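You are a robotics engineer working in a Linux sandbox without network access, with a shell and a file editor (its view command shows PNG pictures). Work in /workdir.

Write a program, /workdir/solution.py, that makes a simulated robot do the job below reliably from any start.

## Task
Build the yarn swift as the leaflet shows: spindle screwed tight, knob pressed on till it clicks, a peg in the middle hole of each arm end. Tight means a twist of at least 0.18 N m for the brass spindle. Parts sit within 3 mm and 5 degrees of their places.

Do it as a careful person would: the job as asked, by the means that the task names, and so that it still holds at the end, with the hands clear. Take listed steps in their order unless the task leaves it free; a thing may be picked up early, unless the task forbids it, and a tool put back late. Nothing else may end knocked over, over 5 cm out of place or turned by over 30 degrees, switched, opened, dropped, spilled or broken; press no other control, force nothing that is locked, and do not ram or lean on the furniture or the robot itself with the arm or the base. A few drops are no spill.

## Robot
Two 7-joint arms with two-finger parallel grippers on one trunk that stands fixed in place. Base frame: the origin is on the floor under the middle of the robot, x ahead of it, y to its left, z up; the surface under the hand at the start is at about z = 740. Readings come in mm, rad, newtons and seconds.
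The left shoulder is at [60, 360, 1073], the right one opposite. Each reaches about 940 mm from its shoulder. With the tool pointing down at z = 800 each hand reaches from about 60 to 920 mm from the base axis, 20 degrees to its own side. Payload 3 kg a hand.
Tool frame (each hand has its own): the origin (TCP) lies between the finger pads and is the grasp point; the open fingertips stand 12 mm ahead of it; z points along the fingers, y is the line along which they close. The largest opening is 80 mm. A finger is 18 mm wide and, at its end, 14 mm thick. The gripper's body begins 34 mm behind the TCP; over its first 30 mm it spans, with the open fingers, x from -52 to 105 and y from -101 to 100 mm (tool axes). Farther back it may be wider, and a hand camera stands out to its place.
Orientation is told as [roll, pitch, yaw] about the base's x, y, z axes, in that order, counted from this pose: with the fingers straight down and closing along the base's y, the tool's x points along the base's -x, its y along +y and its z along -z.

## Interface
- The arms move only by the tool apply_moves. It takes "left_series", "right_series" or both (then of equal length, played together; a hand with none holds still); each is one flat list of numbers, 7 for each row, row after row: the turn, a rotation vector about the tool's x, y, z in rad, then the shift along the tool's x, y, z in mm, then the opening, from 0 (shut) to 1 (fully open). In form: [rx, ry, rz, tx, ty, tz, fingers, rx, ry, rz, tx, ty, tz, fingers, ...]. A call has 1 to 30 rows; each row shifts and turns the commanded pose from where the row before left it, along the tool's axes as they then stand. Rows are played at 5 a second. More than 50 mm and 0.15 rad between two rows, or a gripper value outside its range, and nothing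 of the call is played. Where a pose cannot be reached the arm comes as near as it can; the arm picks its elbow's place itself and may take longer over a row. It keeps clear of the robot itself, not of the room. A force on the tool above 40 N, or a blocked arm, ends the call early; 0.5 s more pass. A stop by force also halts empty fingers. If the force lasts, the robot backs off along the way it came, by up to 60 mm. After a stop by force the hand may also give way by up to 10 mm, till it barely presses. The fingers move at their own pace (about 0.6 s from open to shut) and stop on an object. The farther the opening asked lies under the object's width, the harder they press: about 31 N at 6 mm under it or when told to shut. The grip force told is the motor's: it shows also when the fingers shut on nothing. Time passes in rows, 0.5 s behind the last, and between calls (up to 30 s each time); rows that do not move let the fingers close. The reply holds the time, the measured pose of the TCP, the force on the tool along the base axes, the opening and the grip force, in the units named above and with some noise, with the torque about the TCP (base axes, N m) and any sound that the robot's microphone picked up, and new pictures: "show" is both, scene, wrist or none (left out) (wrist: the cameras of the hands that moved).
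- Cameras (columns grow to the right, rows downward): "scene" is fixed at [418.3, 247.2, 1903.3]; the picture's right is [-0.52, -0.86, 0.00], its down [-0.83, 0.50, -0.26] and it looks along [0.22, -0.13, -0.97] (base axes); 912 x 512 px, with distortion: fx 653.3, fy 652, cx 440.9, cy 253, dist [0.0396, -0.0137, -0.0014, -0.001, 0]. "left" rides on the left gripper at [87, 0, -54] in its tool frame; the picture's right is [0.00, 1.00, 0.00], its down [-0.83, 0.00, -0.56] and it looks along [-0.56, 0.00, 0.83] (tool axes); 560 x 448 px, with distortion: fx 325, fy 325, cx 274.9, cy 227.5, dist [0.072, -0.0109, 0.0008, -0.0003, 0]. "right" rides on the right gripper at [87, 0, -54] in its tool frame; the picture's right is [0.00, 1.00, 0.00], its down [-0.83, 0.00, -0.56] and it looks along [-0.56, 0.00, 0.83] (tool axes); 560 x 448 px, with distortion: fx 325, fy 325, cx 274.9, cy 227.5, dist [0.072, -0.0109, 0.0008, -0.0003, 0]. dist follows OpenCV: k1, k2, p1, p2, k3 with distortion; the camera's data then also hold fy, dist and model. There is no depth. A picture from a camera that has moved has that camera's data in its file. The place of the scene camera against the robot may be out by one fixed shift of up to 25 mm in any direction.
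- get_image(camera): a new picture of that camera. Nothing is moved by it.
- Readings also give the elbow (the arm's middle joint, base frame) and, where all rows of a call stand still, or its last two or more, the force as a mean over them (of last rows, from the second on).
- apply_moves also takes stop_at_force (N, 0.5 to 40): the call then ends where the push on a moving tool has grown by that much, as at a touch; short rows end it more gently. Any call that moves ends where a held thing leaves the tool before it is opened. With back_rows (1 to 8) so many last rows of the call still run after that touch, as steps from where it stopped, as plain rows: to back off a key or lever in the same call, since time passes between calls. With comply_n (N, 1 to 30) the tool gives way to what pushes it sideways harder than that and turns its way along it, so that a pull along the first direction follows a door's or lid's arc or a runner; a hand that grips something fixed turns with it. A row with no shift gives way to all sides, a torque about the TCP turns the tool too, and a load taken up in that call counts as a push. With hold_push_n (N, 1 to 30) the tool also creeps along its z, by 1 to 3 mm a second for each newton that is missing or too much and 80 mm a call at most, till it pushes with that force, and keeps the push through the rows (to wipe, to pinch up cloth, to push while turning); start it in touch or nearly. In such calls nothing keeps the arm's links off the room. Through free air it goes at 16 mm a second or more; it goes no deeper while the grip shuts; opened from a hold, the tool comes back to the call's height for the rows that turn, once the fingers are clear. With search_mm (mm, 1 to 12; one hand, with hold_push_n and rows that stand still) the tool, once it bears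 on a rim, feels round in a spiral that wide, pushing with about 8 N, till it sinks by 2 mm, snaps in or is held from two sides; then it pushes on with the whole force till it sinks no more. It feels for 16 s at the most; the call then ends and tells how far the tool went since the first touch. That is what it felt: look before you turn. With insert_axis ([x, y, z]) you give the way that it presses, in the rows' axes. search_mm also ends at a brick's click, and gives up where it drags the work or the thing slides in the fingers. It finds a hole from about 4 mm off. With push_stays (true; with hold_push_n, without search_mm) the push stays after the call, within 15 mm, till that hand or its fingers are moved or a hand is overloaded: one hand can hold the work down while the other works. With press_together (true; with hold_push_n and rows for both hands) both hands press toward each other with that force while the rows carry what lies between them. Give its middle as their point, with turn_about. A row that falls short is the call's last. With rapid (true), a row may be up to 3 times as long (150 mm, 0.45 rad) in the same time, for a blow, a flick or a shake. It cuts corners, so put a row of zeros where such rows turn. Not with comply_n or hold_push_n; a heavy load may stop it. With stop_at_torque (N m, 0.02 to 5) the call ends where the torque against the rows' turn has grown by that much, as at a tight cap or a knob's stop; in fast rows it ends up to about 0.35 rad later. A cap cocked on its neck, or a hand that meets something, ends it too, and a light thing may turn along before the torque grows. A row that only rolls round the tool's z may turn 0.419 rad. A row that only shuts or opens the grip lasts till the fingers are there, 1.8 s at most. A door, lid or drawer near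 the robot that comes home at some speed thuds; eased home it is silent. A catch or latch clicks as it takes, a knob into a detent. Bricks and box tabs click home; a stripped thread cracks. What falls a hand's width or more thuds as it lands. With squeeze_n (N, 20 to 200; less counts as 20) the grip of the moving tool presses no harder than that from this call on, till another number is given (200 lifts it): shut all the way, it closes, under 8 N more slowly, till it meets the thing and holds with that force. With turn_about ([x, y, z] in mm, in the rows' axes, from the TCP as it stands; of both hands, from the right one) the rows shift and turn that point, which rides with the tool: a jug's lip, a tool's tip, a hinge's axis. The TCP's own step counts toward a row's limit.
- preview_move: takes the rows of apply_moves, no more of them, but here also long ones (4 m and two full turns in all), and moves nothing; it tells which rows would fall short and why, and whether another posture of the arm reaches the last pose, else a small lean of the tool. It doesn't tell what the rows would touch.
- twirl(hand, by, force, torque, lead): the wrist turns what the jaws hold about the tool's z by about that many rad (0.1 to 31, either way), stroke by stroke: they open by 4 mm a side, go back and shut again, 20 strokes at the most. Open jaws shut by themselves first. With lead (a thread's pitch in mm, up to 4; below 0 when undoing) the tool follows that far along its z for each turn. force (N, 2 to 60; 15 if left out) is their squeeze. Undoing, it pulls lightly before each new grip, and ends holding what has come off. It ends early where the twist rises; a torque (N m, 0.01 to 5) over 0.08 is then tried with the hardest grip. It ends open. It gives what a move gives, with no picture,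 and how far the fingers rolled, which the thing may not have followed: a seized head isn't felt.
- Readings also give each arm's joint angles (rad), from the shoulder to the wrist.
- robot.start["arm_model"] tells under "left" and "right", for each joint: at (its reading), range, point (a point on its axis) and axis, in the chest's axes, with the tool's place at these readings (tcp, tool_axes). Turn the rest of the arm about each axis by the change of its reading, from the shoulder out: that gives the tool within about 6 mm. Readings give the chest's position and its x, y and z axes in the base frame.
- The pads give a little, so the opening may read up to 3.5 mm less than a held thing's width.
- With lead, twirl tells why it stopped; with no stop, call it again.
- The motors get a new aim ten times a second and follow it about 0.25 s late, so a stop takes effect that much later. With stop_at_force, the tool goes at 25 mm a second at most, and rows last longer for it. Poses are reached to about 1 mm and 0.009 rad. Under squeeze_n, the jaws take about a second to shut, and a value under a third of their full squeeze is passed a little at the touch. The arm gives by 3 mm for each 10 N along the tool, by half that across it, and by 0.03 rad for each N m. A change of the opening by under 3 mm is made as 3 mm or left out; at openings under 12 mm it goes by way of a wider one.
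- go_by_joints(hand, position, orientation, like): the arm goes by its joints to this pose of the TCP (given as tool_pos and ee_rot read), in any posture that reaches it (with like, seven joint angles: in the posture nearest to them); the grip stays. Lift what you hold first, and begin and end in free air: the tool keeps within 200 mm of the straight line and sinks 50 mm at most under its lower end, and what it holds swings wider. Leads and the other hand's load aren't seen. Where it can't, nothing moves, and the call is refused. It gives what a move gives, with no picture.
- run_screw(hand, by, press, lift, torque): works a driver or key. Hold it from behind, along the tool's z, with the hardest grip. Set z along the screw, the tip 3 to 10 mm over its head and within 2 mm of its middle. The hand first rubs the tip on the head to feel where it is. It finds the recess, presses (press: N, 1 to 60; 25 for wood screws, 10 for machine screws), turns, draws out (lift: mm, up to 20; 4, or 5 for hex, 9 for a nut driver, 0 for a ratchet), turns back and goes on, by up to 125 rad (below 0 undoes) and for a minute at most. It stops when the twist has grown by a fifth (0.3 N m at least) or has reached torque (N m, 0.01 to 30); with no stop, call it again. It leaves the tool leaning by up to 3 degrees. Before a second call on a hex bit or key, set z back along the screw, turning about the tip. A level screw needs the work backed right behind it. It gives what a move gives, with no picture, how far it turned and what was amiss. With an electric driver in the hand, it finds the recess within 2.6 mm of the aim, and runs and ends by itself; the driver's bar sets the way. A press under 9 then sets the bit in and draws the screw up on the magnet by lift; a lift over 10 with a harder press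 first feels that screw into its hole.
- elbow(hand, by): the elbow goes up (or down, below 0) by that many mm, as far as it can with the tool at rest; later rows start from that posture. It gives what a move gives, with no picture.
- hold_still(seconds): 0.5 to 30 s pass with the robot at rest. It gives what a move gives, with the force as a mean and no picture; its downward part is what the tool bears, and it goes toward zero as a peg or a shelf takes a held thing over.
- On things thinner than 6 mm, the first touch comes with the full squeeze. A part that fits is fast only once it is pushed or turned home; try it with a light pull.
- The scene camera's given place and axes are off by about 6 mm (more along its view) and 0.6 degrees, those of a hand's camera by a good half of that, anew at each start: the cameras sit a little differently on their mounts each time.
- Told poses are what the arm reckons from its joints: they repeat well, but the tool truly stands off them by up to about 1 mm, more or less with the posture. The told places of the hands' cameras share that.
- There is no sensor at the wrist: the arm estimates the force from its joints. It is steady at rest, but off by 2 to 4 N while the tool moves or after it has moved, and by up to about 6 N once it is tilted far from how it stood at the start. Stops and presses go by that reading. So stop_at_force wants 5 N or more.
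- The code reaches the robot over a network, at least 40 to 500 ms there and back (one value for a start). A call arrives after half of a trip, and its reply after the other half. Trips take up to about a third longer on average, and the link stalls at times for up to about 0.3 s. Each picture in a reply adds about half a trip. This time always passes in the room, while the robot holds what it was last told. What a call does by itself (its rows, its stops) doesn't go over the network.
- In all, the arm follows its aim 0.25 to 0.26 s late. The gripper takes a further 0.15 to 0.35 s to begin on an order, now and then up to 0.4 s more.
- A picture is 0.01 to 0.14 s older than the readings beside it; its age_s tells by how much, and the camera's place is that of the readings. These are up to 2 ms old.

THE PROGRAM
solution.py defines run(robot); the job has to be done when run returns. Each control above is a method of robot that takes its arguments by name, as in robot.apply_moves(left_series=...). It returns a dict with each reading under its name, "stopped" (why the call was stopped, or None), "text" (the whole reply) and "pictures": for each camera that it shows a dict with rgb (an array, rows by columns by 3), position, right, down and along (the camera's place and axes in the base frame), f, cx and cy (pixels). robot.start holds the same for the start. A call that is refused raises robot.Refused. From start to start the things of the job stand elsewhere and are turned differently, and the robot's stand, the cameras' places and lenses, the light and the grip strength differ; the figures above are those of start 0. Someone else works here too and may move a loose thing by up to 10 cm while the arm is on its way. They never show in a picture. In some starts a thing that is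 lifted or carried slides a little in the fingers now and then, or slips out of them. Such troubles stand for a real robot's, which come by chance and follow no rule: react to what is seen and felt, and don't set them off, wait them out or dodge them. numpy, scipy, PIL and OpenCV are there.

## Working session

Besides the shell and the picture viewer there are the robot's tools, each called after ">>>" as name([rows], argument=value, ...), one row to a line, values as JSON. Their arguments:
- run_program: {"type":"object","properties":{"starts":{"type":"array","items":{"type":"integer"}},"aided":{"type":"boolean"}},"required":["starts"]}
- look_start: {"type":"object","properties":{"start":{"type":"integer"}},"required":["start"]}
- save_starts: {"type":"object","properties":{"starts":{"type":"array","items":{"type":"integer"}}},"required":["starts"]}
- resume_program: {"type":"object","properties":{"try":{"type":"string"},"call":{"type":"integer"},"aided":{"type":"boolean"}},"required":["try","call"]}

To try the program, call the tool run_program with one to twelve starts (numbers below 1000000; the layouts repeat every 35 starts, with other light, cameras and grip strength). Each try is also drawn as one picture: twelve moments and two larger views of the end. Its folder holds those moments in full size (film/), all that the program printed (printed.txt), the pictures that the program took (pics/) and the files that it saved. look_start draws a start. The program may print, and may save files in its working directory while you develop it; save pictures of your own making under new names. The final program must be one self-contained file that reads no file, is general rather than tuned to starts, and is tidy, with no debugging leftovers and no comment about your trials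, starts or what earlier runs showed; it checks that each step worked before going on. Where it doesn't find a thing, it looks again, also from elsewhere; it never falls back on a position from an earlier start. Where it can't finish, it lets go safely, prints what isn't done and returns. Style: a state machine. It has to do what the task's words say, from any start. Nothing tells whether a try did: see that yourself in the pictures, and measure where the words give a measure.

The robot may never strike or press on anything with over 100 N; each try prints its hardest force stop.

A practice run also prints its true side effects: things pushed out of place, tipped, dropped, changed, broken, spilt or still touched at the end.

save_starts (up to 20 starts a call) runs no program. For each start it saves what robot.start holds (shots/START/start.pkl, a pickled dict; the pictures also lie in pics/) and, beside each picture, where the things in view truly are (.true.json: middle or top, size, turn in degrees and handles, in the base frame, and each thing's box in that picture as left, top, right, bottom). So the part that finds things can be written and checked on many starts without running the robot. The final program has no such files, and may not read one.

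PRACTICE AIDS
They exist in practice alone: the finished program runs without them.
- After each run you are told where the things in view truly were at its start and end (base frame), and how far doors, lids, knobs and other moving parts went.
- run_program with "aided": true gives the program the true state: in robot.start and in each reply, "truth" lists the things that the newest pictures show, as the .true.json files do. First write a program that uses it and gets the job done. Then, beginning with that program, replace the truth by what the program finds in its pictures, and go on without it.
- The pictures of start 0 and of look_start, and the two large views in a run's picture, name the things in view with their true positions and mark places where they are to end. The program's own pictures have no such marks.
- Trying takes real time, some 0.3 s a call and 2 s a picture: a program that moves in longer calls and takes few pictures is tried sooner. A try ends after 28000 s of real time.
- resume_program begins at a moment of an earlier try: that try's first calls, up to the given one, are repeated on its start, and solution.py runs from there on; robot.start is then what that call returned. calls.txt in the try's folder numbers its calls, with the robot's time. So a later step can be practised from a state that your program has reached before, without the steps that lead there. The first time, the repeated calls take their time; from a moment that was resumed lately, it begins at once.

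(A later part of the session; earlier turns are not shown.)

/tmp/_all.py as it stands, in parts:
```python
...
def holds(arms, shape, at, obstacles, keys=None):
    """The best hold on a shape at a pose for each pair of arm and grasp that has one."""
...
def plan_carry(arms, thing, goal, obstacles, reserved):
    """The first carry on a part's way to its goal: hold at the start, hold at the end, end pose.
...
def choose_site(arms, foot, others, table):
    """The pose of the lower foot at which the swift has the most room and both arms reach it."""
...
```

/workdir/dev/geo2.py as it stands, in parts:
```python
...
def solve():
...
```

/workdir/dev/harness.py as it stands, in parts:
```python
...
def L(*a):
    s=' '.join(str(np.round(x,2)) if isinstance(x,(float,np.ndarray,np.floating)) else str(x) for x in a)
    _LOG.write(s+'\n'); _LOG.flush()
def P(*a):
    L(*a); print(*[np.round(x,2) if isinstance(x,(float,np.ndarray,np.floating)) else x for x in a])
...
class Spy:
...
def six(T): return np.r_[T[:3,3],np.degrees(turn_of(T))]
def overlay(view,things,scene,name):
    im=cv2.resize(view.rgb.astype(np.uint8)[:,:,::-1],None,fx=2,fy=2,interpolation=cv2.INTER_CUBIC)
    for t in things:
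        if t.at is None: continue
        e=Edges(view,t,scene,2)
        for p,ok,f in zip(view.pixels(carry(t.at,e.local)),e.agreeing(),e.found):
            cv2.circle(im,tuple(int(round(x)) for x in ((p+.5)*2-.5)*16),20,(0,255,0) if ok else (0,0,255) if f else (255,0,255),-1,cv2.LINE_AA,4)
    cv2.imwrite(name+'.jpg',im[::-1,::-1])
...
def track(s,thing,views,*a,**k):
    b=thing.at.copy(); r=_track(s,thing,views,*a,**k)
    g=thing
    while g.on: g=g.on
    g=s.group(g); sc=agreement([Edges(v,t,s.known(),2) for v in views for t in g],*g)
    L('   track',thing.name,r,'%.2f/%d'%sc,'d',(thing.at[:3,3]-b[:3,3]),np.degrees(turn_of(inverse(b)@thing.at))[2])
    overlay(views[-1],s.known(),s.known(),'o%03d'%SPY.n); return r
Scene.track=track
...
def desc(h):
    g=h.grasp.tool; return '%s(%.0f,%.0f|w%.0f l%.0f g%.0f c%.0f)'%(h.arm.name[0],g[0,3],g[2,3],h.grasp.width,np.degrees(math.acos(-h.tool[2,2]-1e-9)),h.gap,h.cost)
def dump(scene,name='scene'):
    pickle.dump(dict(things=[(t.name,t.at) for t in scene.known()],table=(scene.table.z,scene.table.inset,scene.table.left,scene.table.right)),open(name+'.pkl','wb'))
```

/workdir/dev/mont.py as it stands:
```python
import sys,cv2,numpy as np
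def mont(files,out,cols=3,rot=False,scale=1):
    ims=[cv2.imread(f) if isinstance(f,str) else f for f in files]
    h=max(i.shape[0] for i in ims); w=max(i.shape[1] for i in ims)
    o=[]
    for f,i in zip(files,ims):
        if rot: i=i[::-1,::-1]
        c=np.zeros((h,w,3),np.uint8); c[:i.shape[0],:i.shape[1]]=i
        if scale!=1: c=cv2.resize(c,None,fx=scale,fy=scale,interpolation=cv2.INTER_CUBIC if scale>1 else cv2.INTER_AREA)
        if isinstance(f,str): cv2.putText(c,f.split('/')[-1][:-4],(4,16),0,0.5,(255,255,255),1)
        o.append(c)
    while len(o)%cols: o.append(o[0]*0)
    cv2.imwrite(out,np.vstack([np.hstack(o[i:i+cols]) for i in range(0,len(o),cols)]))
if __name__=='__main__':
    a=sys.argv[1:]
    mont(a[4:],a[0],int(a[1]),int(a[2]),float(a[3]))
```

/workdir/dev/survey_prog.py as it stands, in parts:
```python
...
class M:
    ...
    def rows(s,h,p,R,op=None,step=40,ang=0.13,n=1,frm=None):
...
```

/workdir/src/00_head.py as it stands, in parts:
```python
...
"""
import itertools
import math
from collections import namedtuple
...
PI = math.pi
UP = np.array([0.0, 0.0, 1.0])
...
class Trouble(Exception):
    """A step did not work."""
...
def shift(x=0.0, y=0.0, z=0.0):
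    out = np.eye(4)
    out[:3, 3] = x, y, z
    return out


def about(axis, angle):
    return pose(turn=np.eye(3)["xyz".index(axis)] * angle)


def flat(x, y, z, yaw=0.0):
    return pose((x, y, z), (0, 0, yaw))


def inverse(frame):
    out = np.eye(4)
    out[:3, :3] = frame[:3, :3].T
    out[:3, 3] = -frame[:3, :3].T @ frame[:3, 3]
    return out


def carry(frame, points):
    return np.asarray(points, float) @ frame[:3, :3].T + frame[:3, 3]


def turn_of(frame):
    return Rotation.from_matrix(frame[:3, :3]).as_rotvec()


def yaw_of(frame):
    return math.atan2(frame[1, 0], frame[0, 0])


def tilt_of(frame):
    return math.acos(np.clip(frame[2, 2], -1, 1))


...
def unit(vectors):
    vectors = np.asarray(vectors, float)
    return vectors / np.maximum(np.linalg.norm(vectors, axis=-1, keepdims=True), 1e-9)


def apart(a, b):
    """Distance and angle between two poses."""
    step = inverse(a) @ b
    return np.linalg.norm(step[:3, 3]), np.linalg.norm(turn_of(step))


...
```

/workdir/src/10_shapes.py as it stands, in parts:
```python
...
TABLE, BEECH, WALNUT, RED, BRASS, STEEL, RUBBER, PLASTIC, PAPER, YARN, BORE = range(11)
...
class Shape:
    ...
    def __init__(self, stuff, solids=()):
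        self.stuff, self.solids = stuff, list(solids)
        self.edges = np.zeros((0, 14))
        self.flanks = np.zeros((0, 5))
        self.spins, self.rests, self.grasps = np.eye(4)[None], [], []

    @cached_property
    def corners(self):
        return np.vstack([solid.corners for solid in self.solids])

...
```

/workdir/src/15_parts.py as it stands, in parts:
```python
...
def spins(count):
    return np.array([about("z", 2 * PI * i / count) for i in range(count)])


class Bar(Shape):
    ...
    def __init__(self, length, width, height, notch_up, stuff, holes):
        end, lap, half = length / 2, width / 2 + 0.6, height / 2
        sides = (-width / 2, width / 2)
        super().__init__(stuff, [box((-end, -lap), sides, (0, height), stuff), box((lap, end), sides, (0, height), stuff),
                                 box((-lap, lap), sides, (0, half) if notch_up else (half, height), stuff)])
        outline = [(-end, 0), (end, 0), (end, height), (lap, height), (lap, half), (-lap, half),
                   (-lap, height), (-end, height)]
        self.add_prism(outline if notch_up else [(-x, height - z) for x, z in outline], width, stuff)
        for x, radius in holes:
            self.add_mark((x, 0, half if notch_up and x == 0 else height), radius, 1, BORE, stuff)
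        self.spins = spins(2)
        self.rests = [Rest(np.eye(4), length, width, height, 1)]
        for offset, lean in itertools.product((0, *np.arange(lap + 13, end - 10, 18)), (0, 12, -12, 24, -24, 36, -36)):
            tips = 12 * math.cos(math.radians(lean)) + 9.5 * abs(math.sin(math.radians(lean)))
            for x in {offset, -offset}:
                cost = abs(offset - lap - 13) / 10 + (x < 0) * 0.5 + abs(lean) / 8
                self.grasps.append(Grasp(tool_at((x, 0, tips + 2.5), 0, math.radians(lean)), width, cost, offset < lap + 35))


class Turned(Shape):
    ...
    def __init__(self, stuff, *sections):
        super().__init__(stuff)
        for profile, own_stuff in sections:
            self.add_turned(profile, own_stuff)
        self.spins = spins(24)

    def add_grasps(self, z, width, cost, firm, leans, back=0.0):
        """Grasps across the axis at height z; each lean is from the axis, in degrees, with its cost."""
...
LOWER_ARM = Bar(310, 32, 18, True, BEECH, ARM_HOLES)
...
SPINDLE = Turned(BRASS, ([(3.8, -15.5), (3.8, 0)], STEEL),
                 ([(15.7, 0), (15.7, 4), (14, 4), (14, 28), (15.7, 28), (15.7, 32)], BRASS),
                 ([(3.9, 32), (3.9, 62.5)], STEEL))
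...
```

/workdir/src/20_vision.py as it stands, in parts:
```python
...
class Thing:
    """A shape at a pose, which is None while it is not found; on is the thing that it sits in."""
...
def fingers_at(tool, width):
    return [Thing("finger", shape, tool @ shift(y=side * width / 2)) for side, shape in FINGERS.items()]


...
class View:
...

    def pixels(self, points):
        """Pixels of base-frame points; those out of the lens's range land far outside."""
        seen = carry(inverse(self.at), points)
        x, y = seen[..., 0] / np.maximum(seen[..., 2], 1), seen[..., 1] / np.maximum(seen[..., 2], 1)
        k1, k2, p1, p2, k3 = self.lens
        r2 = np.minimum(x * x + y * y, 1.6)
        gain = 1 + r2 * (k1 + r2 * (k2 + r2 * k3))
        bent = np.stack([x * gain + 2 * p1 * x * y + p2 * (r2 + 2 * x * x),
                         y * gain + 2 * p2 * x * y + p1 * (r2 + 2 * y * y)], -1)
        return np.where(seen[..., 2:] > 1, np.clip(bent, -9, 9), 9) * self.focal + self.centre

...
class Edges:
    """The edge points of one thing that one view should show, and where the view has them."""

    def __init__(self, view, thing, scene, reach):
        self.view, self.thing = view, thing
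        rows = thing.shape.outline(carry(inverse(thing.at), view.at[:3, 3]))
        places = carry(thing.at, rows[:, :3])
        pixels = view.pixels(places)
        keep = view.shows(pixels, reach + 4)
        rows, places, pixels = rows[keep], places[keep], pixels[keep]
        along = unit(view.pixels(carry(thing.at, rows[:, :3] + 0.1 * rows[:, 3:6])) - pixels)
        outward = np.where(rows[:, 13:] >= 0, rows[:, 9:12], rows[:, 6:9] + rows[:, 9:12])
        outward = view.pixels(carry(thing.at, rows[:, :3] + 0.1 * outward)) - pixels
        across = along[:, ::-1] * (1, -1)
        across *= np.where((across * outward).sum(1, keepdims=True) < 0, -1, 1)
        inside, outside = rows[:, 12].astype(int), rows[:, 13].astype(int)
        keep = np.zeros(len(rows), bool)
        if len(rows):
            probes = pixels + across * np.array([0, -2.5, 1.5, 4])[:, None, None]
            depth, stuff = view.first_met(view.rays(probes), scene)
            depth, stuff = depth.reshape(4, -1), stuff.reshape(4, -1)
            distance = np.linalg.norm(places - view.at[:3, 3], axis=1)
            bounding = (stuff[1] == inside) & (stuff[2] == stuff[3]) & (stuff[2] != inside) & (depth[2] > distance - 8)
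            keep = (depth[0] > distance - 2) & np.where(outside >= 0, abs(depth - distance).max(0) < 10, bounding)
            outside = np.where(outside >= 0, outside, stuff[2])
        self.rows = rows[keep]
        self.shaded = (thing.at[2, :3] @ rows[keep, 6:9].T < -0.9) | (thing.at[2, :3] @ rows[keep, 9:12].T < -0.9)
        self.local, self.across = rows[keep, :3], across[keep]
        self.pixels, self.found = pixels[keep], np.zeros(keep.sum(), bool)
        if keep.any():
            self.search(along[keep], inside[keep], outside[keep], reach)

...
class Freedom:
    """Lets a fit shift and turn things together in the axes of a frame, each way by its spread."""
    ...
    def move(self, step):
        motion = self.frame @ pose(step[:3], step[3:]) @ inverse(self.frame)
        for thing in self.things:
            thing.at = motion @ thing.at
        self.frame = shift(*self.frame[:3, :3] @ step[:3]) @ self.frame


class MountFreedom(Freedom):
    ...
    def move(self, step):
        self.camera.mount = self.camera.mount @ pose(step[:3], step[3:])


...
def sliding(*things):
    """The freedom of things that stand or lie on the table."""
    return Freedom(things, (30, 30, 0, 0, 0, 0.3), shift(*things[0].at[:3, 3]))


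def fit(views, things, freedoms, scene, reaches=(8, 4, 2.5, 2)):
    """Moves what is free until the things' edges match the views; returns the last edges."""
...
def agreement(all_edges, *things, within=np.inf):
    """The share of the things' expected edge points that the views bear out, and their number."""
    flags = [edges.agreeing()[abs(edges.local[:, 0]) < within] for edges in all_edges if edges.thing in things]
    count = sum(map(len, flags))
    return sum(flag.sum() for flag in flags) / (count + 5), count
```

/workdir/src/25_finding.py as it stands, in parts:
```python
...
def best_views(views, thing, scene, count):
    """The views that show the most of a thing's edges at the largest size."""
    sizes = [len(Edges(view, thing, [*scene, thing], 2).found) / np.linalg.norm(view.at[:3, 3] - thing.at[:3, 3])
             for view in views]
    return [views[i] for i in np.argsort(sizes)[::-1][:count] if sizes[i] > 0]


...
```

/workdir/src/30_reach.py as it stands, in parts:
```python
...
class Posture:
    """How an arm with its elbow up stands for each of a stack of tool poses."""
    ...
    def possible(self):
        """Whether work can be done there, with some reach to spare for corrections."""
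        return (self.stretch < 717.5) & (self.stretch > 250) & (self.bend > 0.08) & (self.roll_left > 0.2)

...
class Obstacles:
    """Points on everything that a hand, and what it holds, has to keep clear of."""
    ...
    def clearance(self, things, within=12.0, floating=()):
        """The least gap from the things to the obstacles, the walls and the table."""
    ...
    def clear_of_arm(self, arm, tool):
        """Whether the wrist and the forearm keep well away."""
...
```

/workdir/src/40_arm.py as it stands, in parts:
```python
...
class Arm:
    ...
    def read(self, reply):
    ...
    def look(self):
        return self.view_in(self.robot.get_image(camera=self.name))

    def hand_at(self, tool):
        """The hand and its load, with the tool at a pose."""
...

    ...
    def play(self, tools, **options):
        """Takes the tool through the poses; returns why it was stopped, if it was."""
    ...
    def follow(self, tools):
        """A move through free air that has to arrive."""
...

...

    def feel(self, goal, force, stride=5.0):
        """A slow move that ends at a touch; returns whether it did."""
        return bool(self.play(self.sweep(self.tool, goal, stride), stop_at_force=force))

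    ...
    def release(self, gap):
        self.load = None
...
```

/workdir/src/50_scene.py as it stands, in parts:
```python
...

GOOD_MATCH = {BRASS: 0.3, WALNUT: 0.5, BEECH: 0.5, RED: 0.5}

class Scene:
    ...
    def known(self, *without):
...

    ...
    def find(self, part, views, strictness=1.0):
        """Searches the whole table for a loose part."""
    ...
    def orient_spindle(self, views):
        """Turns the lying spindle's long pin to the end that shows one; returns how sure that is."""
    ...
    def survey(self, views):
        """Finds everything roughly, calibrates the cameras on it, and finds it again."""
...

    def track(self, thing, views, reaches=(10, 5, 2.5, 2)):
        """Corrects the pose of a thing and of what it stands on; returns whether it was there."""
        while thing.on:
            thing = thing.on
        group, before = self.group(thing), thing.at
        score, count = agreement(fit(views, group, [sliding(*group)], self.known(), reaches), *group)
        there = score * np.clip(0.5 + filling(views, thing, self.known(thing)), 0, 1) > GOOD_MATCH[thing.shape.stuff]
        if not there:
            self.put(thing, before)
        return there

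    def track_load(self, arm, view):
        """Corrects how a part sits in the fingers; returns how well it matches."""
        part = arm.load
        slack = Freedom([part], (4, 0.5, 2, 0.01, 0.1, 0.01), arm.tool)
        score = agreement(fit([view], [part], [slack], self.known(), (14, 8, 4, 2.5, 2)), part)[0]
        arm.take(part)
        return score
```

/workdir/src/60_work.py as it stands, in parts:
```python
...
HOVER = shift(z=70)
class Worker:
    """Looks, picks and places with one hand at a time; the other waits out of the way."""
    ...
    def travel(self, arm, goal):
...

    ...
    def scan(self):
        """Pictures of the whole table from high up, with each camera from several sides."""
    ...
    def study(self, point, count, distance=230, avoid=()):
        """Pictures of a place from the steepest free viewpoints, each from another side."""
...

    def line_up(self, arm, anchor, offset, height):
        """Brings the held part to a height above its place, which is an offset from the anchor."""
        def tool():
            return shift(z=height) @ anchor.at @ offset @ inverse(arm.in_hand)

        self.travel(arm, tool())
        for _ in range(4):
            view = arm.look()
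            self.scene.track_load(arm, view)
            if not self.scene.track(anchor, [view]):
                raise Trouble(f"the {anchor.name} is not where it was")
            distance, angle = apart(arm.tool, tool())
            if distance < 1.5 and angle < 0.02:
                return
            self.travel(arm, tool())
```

```bash
cd /workdir; cut -c1-250 runs/012_start4/log.txt | sed -n '/upper foot l/,$p'; ls runs/012_start4
```

```text
upper foot l(34,14|w40 l0 g10 c0) > l(34,14|w40 l0 g6 c1)
#48 mv12 l  t119 [785.3 216.2 823.6] F [-0.2 -0.8  1.1] M [-0.01  0.06 -0.09] w 80.0  
   err [ 0.23  0.67 -0.07] [-0.14  0.09 -0.15]
#49 pic 17 left
   track upper foot True 0.93/100 d [-0.42  0.38  0.  ] 0.01
#50 mv4 l  t121 [784.9 215.6 823.5] F [-0.3  0.1  0.7] M [-0.12 -0.01  0.02] w 60.0  
   err [ 0.25 -0.32 -0.17] [0.22 0.05 0.24]
#51 mv14 l {'stop_at_force': 10} t124 [784.4 215.7 753.9] F [ 0.1 -0.6  0.8] M [ 0.01 -0.03  0.01] w 60.0  
#52 mv1 l  t126 [784.4 215.8 753.7] F [0.4 0.  0.1] M [-0.14  0.06  0.  ] w 39.8  
#53 mv6 l {'stop_at_force': 25} t128 [784.1 215.8 778.3] F [-0.7 -0.4 -1.3] M [-0.15 -0.13 -0.1 ] w 39.8  
#54 mv3 l  t130 [785.3 215.4 823.9] F [-0.5 -0.8 -0.6] M [-0.04  0.01 -0.17] w 39.8  
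   err [ 0.65 -0.52  0.23] [-0.16  0.2   0.24]
#55 pic 18 left
   load upper foot 0.79 d(tool) [-0.22  0.81 -0.04] [ 0.2   0.   -0.11]
#56 mv11 l  t134 [612.4  -9.5 782.3] F [-0.3  0.  -1.4] M [-0.1  -0.05 -0.06] w 39.8  
   err [-1.09  0.98 -1.36] [ 0.18  0.06 -0.05]
#57 pic 19 left
   load upper foot 0.89 d(tool) [-0.12 -0.22 -0.35] [ 0.08 -0.29  0.28]
   track lower foot True 0.90/47 d [8.52 8.31 0.  ] 0.1
#58 mv4 l  t136 [622.5  -2.2 783.2] F [-0.4  0.2  0.1] M [-0.2  -0.04 -0.05] w 39.8  
   err [ 0.22 -0.35  0.06] [ 0.01 -0.01 -0.03]
#59 pic 20 left
   load upper foot 0.91 d(tool) [0.26 0.18 0.61] [ 0.06  0.06 -0.04]
   track lower foot True 0.90/47 d [5.8 6.1 0. ] 0.0
#60 mv2 l  t137 [628.3   4.1 783.5] F [-1.4 -1.1  0.1] M [-0.18 -0.22 -0.08] w 39.8  
   err [ 0.2   0.17 -0.28] [0.08 0.15 0.  ]
#61 pic 21 left
   load upper foot 0.89 d(tool) [-0.05 -0.02 -0.23] [ 0.08 -0.12 -0.01]
   track lower foot True 0.81/48 d [12.84 12.5   0.  ] 0.0
#62 mv4 l  t139 [641.   16.7 784. ] F [-0.8 -0.3 -0.8] M [-0.2  -0.03  0.02] w 39.8  
   err [0.08 0.26 0.53] [-0.06 -0.2  -0.11]
#63 pic 22 left
   load upper foot 0.88 d(tool) [ 0.06 -0.45  0.24] [ 0.1   0.07 -0.04]
   track lower foot True 0.62/47 d [9.17 9.6  0.  ] 0.05
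#64 mv4 l  t142 [650.7  25.5 783.7] F [-1.1  0.2 -0.2] M [-0.23 -0.07 -0.06] w 39.8  
   err [ 0.27 -0.81 -0.06] [-0.08 -0.08 -0.11]
#65 mv17 l {'stop_at_force': 8} t145 [651.2  25.8 763.3] F [-1.  -0.5  0. ] M [-0.1  -0.2   0.03] w 39.8 stopped in row 15 (left hand): FORCE; the commanded pose now lies on the row's line, as far along as the tool got 
 down True [-0.91  0.2  -9.54  0.11  0.4  -0.11] [-1.  -0.5  0. ]
#66 mv3 l {'hold_push_n': 10, 'search_mm': 4, 'insert_axis': [-0.00699994283347327, 4.336808689942018e-19, 0.9999755001000415]} t163 [649.7  25.  763.4] F [ 1.6 -2.1  5.3] M [-0.08  0.14  0.  ] w 39.8  the left tool went since the first touch: [-1.5,
 search [-0.41 -1.43 -9.65 -0.    0.   -0.17] [ 1.6 -2.1  5.3]
#67 mv1 l  t165 [649.6  24.9 763.3] F [-0.2 -0.2 -0.4] M [-0.04  0.05 -0.02] w 52.0  
#68 mv7 l {'stop_at_force': 15} t167 [648.9  26.8 790. ] F [ 0.5 -0.5 -2. ] M [-0.16  0.23  0.  ] w 52.0  
#69 mv2 l  t168 [650.7  26.1 824.2] F [ 0.2 -0.1 -0.5] M [-0.07  0.09 -0.18] w 80.0  
   err [ 0.27 -0.21  0.44] [0.   0.16 0.17]
#70 pic 23 left
   track upper foot False 0.26/175 d [0. 0. 0.] -0.0
spindle r(3,49|w8 l15 g10 c3) > r(3,49|w8 l75 g10 c3)
#71 mv16 l  t173 [ 379.5  432.  1058.3] F [ 0.8 -1.7 -0.5] M [ 0.09  0.21 -0.11] w 80.0  
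   err [-0.5   0.   -0.87] [-0.11 -0.17 -0.17]
#72 mv23 r  t178 [ 817.9 -285.   826.7] F [-0.2  0.1  1.4] M [-0.06  0.07 -0.12] w 80.0  
   err [ 0.19 -1.14 -1.06] [-0.02  0.33 -0.14]
#73 pic 24 right
   track spindle True 0.74/103 d [-0.61  0.48  0.  ] -0.0
#74 mv4 r  t180 [ 817.5 -282.8  827.9] F [-1.7  2.   0.6] M [-0.51 -0.27 -0.39] w 28.4  
   err [0.45 0.63 0.14] [-0.08 -0.06  0.15]
#75 mv15 r {'stop_at_force': 10} t184 [ 817.4 -282.8  758.2] F [-0.7 -0.2  2.1] M [-0.21 -0.07 -0.23] w 28.4  
#76 mv1 r  t186 [ 817.4 -283.   758.3] F [-2.4 -1.2  2.7] M [-0.11 -0.36 -0.2 ] w 7.6  
#77 mv6 r {'stop_at_force': 25} t188 [ 817.7 -283.   783.4] F [ 0.1 -0.2 -1.7] M [-0.01 -0.22 -0.19] w 7.6  
#78 mv3 r  t189 [ 817.1 -283.1  827.1] F [-1.3 -0.1 -2.5] M [-0.05 -0.39 -0.26] w 7.6  
   err [ 0.05  0.33 -0.66] [-0.06  0.09 -0.34]
#79 pic 25 right
   load spindle 0.53 d(tool) [2.25 0.31 2.13] [-0.2   3.04 -0.62]
#80 mv30 r  t196 [626.9  46.8 833.6] F [-5.5 -1.5  7.2] M [-0.67 -0.46 -0.75] w 7.6  
#81 mv1 r  t197 [627.   46.8 833.6] F [-4.5 -1.2  7.2] M [-0.59 -0.55 -0.76] w 7.6  
   err [-1.56  0.01  1.63] [ 0.12 -0.06  0.09]
#82 pic 26 right
   load spindle 0.51 d(tool) [-2.05  0.36 -1.3 ] [-0.08 -1.52 -0.32]
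   track lower foot False 0.17/111 d [-0.  0.  0.] 0.0
calls.txt
film
film.png
log.txt
o034.jpg
o040.jpg
o042.jpg
o047.jpg
o049.jpg
o055.jpg
o057.jpg
o059.jpg
o061.jpg
o063.jpg
o070.jpg
o073.jpg
o079.jpg
o082.jpg
pics
printed.txt
scene.pkl
solution.py
study0.jpg
study1.jpg
```

```bash
cd /workdir/runs/012_start4; python ../../dev/mont.py /tmp/a.png 2 0 0.7 o055.jpg o057.jpg o079.jpg o082.jpg
```

```text
(no output)
```

View /tmp/a.png

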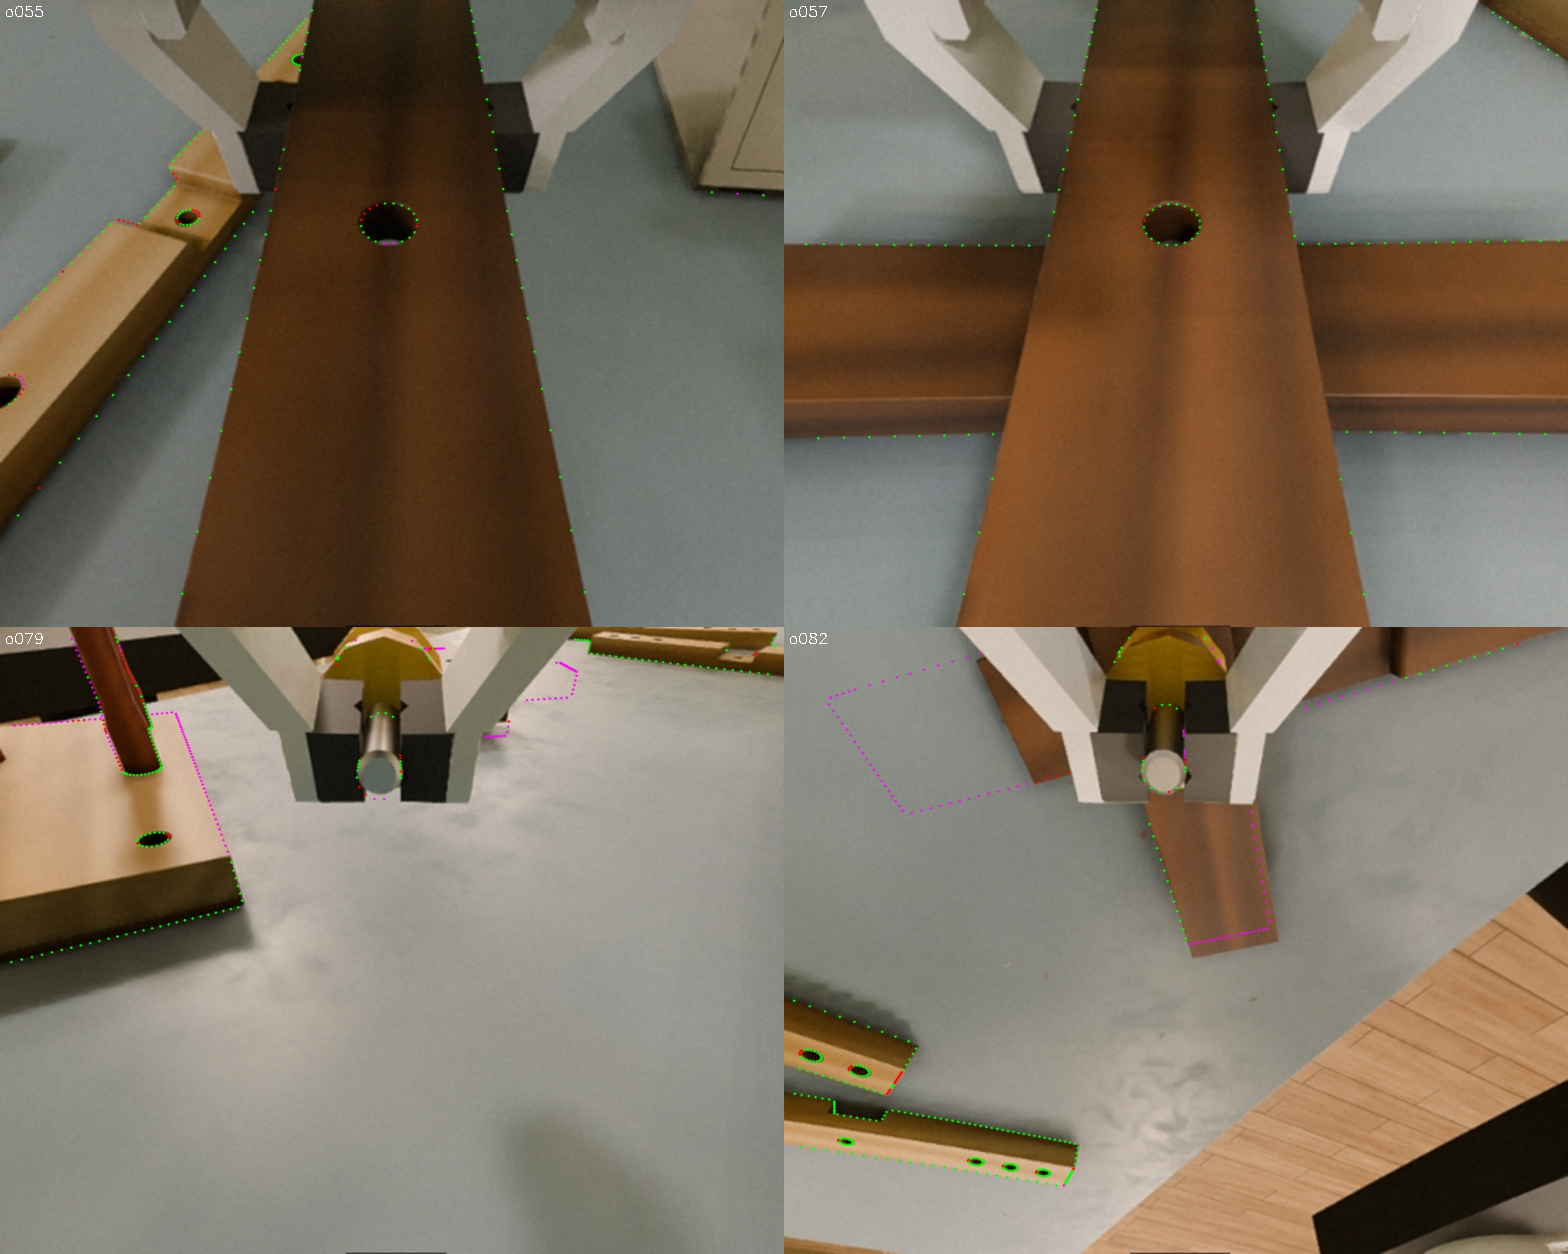

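```bash
cd /workdir; python - <<'EOF'
p='/workdir/src/00_head.py'; s=open(p).read()
s=s.replace("import itertools\n","import copy\nimport itertools\n")
open(p,'w').write(s)

p='/workdir/src/20_vision.py'; s=open(p).read()
s=s.replace('''    def pixels(self, points):
        """Pixels of base''','''    def imagined(self, told, fingers):
        """The same camera at another place, to work out what it would show."""
        other = copy.copy(self)
        other.told, other.fingers, other.jitter = told, fingers, np.eye(4)
        return other

    def pixels(self, points):
        """Pixels of base''')
s=s.replace('''    """The edge points of one thing that one view should show, and where the view has them."""

    def __init__(self, view, thing, scene, reach):''','''    """The edge points of one thing that one view should show, and where within reach it has them."""

    def __init__(self, view, thing, scene, reach=0):''')
s=s.replace("        self.rows = rows[keep]\n","")
s=s.replace("        if keep.any():\n            self.search","        if keep.any() and reach:\n            self.search")
s+='''

def support(all_edges):
    """The share of the edge points that bear a pose out, in the level direction where it is least."""
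    expected, agreeing = 2 * np.eye(2), np.zeros((2, 2))
    for edges in all_edges:
        ways = unit(edges.slopes(np.eye(4))[:, :2])
        expected += ways.T @ ways
        agreeing += ways.T @ (ways * edges.agreeing()[:, None])
    return np.linalg.eigvals(np.linalg.solve(expected, agreeing)).real.min()


def vagueness(all_edges, point):
    """How far off, per pixel of error, the edge points could leave a point that moves with them."""
    slopes = np.vstack([edges.slopes(shift(*point))[~edges.shaded][:, (0, 1, 5)] for edges in all_edges])
    return math.sqrt(np.linalg.eigvalsh(np.linalg.inv(slopes.T @ slopes + np.diag([0.01, 0.01, 100]))[:2, :2]).max())
'''
open(p,'w').write(s)

p='/workdir/src/25_finding.py'; s=open(p).read()
s=s.replace("Edges(view, thing, [*scene, thing], 2).found","Edges(view, thing, [*scene, thing]).found")
open(p,'w').write(s)

p='/workdir/src/10_shapes.py'; s=open(p).read()
s=s.replace("        self.spins, self.rests, self.grasps = np.eye(4)[None], [], []\n","        self.spins, self.rests, self.grasps = np.eye(4)[None], [], []\n        self.play = np.zeros(6)\n")
open(p,'w').write(s)

p='/workdir/src/15_parts.py'; s=open(p).read()
s=s.replace("        self.spins = spins(2)\n","        self.spins = spins(2)\n        self.play = (0.4, 0.4, 0, 0, 0, 0.03)\n")
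s=s.replace("        self.spins = spins(24)\n","        self.spins = spins(24)\n        self.play = (0.4, 0.4, 0.3, 0.01, 0.01, 0)\n")
open(p,'w').write(s)

p='/workdir/src/50_scene.py'; s=open(p).read()
a=s.index("    def track(self"); b=s.index("    def track_load")
s=s[:a]+'''    def track(self, thing, views):
        """Corrects the pose of a thing and of all that it is joined to; returns whether it was there."""
        root = thing
        while root.on:
            root = root.on
        group = self.group(root)
        before = [member.at for member in group]
        for reaches in ((), (12, 6, 3)):
            if reaches:
                fit(views, group, [sliding(*group)], self.known(), reaches)
            freedoms = [Freedom(group, (1.5, 1.5, 0, 0, 0, 0.02), shift(*root.at[:3, 3]))]
            freedoms += [Freedom(self.group(member), member.shape.play, member.at) for member in group[1:]]
            all_edges = fit(views, group, freedoms, self.known(), (4, 2.5, 2))
            if support(edges for edges in all_edges if edges.thing is thing) > GOOD_MATCH[thing.shape.stuff]:
                return True
            for member, at in zip(group, before):
                member.at = at
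        return False

    def seat(self, part):
        """Where a part goes on the swift as that stands now, and the part that takes it."""
        if part is self.upper_foot:
            return self.lower_foot.at @ about("z", PI / 2), self.lower_foot
        if part is self.spindle:
            return self.upper_foot.at @ shift(z=25.5), self.upper_foot
        if part in self.pegs:
            arm, side = self.free_holes()[0]
            return arm.at @ shift(side * 110, 0, 18), arm
        x, y = carry(self.spindle.at, (0, 0, 50))[:2]
        if part is self.lower_arm:
            return flat(x, y, self.table.z + 52, yaw_of(self.lower_foot.at)), self.spindle
        if part is self.upper_arm:
            return flat(x, y, self.table.z + 52, yaw_of(self.lower_arm.at) + PI / 2), self.lower_arm
        return flat(x, y, self.table.z + 70, yaw_of(self.lower_foot.at)), self.upper_arm

    def free_holes(self):
        """The middle holes without a peg, farthest from the robot first, as (arm, side)."""
        holes = [(arm, side) for arm in (self.lower_arm, self.upper_arm) for side in (1, -1)]
        taken = [(peg.on, np.sign(carry(inverse(peg.on.at), peg.at[:3, 3])[0])) for peg in self.pegs if peg.on]
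        return sorted((hole for hole in holes if hole not in taken), key=lambda hole: -round(hole[1] * hole[0].at[0, 0], 1))

'''+s[b:]
s=s.replace("(4, 0.5, 2, 0.01, 0.1, 0.01)","(2, 1, 1, 0.01, 0.05, 0.01)")
s=s.replace("GOOD_MATCH = {BRASS: 0.3, WALNUT: 0.5, BEECH: 0.5, RED: 0.5}","GOOD_MATCH = {BRASS: 0.3, WALNUT: 0.45, BEECH: 0.45, RED: 0.45}")
open(p,'w').write(s)

p='/workdir/src/40_arm.py'; s=open(p).read()
s=s.replace('''    def feel(self''','''    def settle(self, goal, tip):
        """Small moves until the point of the tool that belongs at tip is there."""
        point = carry(inverse(goal), tip)
        for _ in range(4):
            if np.linalg.norm((carry(self.tool, point) - tip)[:2]) < 0.25 and apart(self.tool, goal)[1] < 0.008:
                break
            aim = goal if apart(self.tool, goal)[1] > 0.006 else shift(*tip - carry(self.tool, point)) @ self.tool
            self.move(aim)

    def feel(self''')
open(p,'w').write(s)

p='/workdir/src/60_work.py'; s=open(p).read()
a=s.index("    def line_up")
s=s[:a]+'''    def sight(self, arm, tool, target, point):
        """The shift of a tool pose that best shows a point of a target past the held part."""
        obstacles, others = self.obstacles(arm.load), self.scene.known(arm.load)
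        ahead = unit((tool @ arm.eye)[:3, 2] * (1, 1, 0))
        choices = []
        for back, aside, up in itertools.product((-30, 0, 30, 60, 90), (-40, 0, 40), (10, 40, 70)):
            there = shift(*aside * np.cross(UP, ahead) - back * ahead + up * UP) @ tool
            hand = arm.hand_at(there)
            if Posture(arm, there).possible()[0] and obstacles.clearance(hand, 11) > 10 and obstacles.clear_of_arm(arm, there):
                view = arm.first_view.imagined(there @ arm.eye, fingers_at(there, arm.width))
                edges = Edges(view, target, [*others, hand[-1]])
                choices.append((vagueness([edges], point) + math.hypot(back, aside, up) / 1500, there))
        return min(choices, key=lambda choice: choice[0], default=(0, HOVER @ tool))[1]

    def line_up(self, arm, spin, height):
        """Brings the held part to a height above its seat; returns the tool's pose at the seat."""
        scene, part = self.scene, arm.load

        def seated():
            return scene.seat(part)[0] @ spin @ inverse(arm.in_hand)

        seat, taker = scene.seat(part)
        self.travel(arm, self.sight(arm, shift(z=height) @ seated(), taker, seat[:3, 3]))
        view = arm.look()
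        scene.track_load(arm, view)
        if not scene.track(taker, [view]):
            raise Trouble(f"the {taker.name} is not where it was")
        arm.move(shift(z=arm.tool[2, 3] - seated()[2, 3]) @ seated())
        arm.move(shift(z=height) @ seated())
        scene.track_load(arm, arm.look())
        tip = carry(shift(z=height) @ scene.seat(part)[0], (0, 0, part.shape.corners[:, 2].min()))
        arm.settle(shift(z=height) @ seated(), tip)
        return seated()
'''
open(p,'w').write(s)

p='/workdir/dev/harness.py'; s=open(p).read()
a=s.index("    g=thing\n"); b=s.index("    overlay(views[-1]")
s=s[:a]+'''    E=[Edges(v,thing,s.known(),2) for v in views]
    L('   track',thing.name,r,'%.2f/%d'%agreement(E,thing),'sup',support(E),'vague',vagueness(E,thing.at[:3,3]),'d',(thing.at[:3,3]-b[:3,3]),np.degrees(turn_of(inverse(b)@thing.at)))
'''+s[b:]
open(p,'w').write(s)
EOF
cat > dev/e1.py <<'EOF'
def setup(robot):
    global SPY,w,sc,site,ghosts
    SPY=robot=Spy(robot)
    w=Worker(robot); sc=w.scene
    V=[a.first_view for a in w.arms]+w.scan()
    sc.survey(V); P('survey',sc.table.z,[t.name for t in sc.parts if t.at is None])
    pt=carry(sc.block.at,(130,0,15)) if sc.spindle.at is None else carry(sc.spindle.at,(0,0,16))
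    V2=w.study(pt,2); sc.find(sc.spindle,V+V2)
    if tilt_of(sc.spindle.at)>1: P('orient',sc.orient_spindle(V2))
    for i,v in enumerate(V2): overlay(v,sc.known(),sc.known(),'study%d'%i)
    dump(sc)
    site=choose_site(w.arms,sc.lower_foot,sc.known(sc.lower_foot),sc.table)
    ghosts=[Thing('g',LOWER_ARM,site),Thing('g',LOWER_ARM,site@about('z',PI/2))]
    return robot
def bring(part,entry,keep=False):
    for leg in range(5):
        goal,taker=sc.seat(part) if entry else (site,None)
        pick,place,end=plan_carry(w.arms,part,goal,w.obstacles(part),Obstacles(sc.known(part)+ghosts,sc.table))
        P(part.name,desc(pick),'>' if end is goal else '~',desc(place))
        if not w.pick(part,pick): continue
        arm=pick.arm; spun=place.tool@inverse(place.grasp.tool); spin=inverse(goal)@spun
        if end is goal and taker:
            tool=w.line_up(arm,spin,entry+4)
        else:
            w.travel(arm,shift(z=30)@spun@inverse(arm.in_hand)); sc.track_load(arm,arm.look())
            tool=spun@inverse(arm.in_hand)
        def off(): return six(inverse(tool@arm.in_hand)@part.at)
        hit=arm.feel(shift(z=-4)@tool,8,2.0)
        P(' down',hit,off(),arm.force)
        if arm.tool[2,3]>tool[2,3]+2.5 and taker and end is goal:
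            arm.play([arm.tool]*3,hold_push_n=10,search_mm=4,insert_axis=(-arm.tool[2,:3]).tolist())
            P(' search',off(),arm.force)
        if end is goal and taker: part.on=taker
        arm.release(place.gap); part.at=tool@arm.in_hand
        if end is goal and taker: part.at=goal@spin; part.on=None; part.at=sc.seat(part)[0]@spin; part.on=taker
        arm.feel(shift(z=30)@arm.tool,15); arm.opening=80; arm.move(HOVER@tool)
        P(' there',sc.track(part,[arm.look()]))
        if end is goal: return
def run(robot):
    robot=setup(robot)
    if apart(site,sc.lower_foot.at)[0]>1: bring(sc.lower_foot,0)
    bring(sc.upper_foot,20)
    bring(sc.spindle,10)
    H=holds(w.arms,SPINDLE,sc.spindle.at,w.obstacles(sc.spindle))
    h=min([h for h in H.values() if h.tool[2,2]<-0.999],key=lambda h:h.cost); arm=h.arm
    w.travel(arm,HOVER@h.tool); sc.track(sc.spindle,[arm.look()])
    tool=shift(*carry(sc.spindle.at,(0,0,50))-h.tool[:3,3])@h.tool
    arm.opening=30; arm.follow([HOVER@tool]*3); arm.feel(tool,10)
    for k in range(2):
        arm.read(robot.twirl(hand=arm.name,by=25,force=15,lead=1.25)); P(arm.text[-300:],arm.tool[:3,3])
        arm.look()
    dump(sc,'end')
EOF
./mk harness e1
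```

```text
(no output)
```

>>> run_program(starts=[4,5])

```text
start 4: the program ran to its end; ended at 334 s after 95 calls; force stops 0; side effects: none; picture: runs/013_start4/film.png
truly, at the start (base frame, mm): 
truly, at the end (base frame, mm): 
survey 739.59 []
orient 0.46
lower foot l(34,14|w40 l0 g10 c0) > l(34,14|w40 l0 g10 c0)
 down True [-0.12 -1.88  0.07 -0.26  0.12  0.1 ] [-0.8 -0.2  1.9]
 there True
upper foot l(34,14|w40 l0 g10 c0) > l(34,14|w40 l0 g6 c1)
 down True [ 0.45 -0.09 -0.09  0.   -0.03 -0.07] [-0.1 -0.7  0.9]
 there True
spindle r(3,49|w8 l15 g10 c3) > r(3,49|w8 l75 g10 c2)
 down False [-0.4   0.06 -1.78 -0.17  0.05 -0.16] [-3.8 -0.9  6.7]
 there True
0.11]
right_gripper_width: 80.0
right_gripper_force: 0.0
right_joint angles: [0.232, -0.759, -0.424, 2.733, -0.314, 1.143, 0.054]
right_elbow: [-91.0, -431.0, 1354.1]
chest position: [-0.1, 0.0, 1072.9]
chest axes: [[1.0, 0.0, 0.0], [0.0, 1.0, 0.0], [0.0, 0.0, 1.0]]
fingers rolled: 19.722
strokes: 7 [589.7  17.  811.7]
0.12]
right_gripper_width: 80.0
right_gripper_force: 0.2
right_joint angles: [0.232, -0.759, -0.422, 2.733, -0.314, 1.143, 0.054]
right_elbow: [-91.0, -429.9, 1354.0]
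chest position: [-0.1, 0.0, 1072.9]
chest axes: [[1.0, 0.0, 0.0], [0.0, 1.0, 0.0], [0.0, 0.0, 1.0]]
fingers rolled: 15.533
strokes: 6 [590.1  19.6 811.8]

start 5: the program crashed; ended at 136 s after 55 calls; force stops 0; side effects: none; picture: runs/013_start5/film.png
truly, at the start (base frame, mm): 
truly, at the end (base frame, mm): 
survey 739.98 []
lower foot r(34,14|w40 l0 g10 c0) > r(34,14|w40 l0 g10 c0)
 down True [ 0.15 -0.81 -0.62 -0.01  0.04 -0.34] [ 1.4 -0.5 -0.8]
 there True
upper foot l(34,14|w40 l0 g10 c0) > l(34,14|w40 l0 g6 c1)
Traceback (most recent call last):
  File "solution.py", line 1501, in run
    bring(sc.upper_foot,20)
    ~~~~~^^^^^^^^^^^^^^^^^^
  File "solution.py", line 1479, in bring
    if not w.pick(part,pick): continue
           ~~~~~~^^^^^^^^^^^
  File "solution.py", line 1362, in pick
    raise Trouble(f"the fingers missed the {part.name}")
<run_path>.Trouble: the fingers missed the upper foot
```

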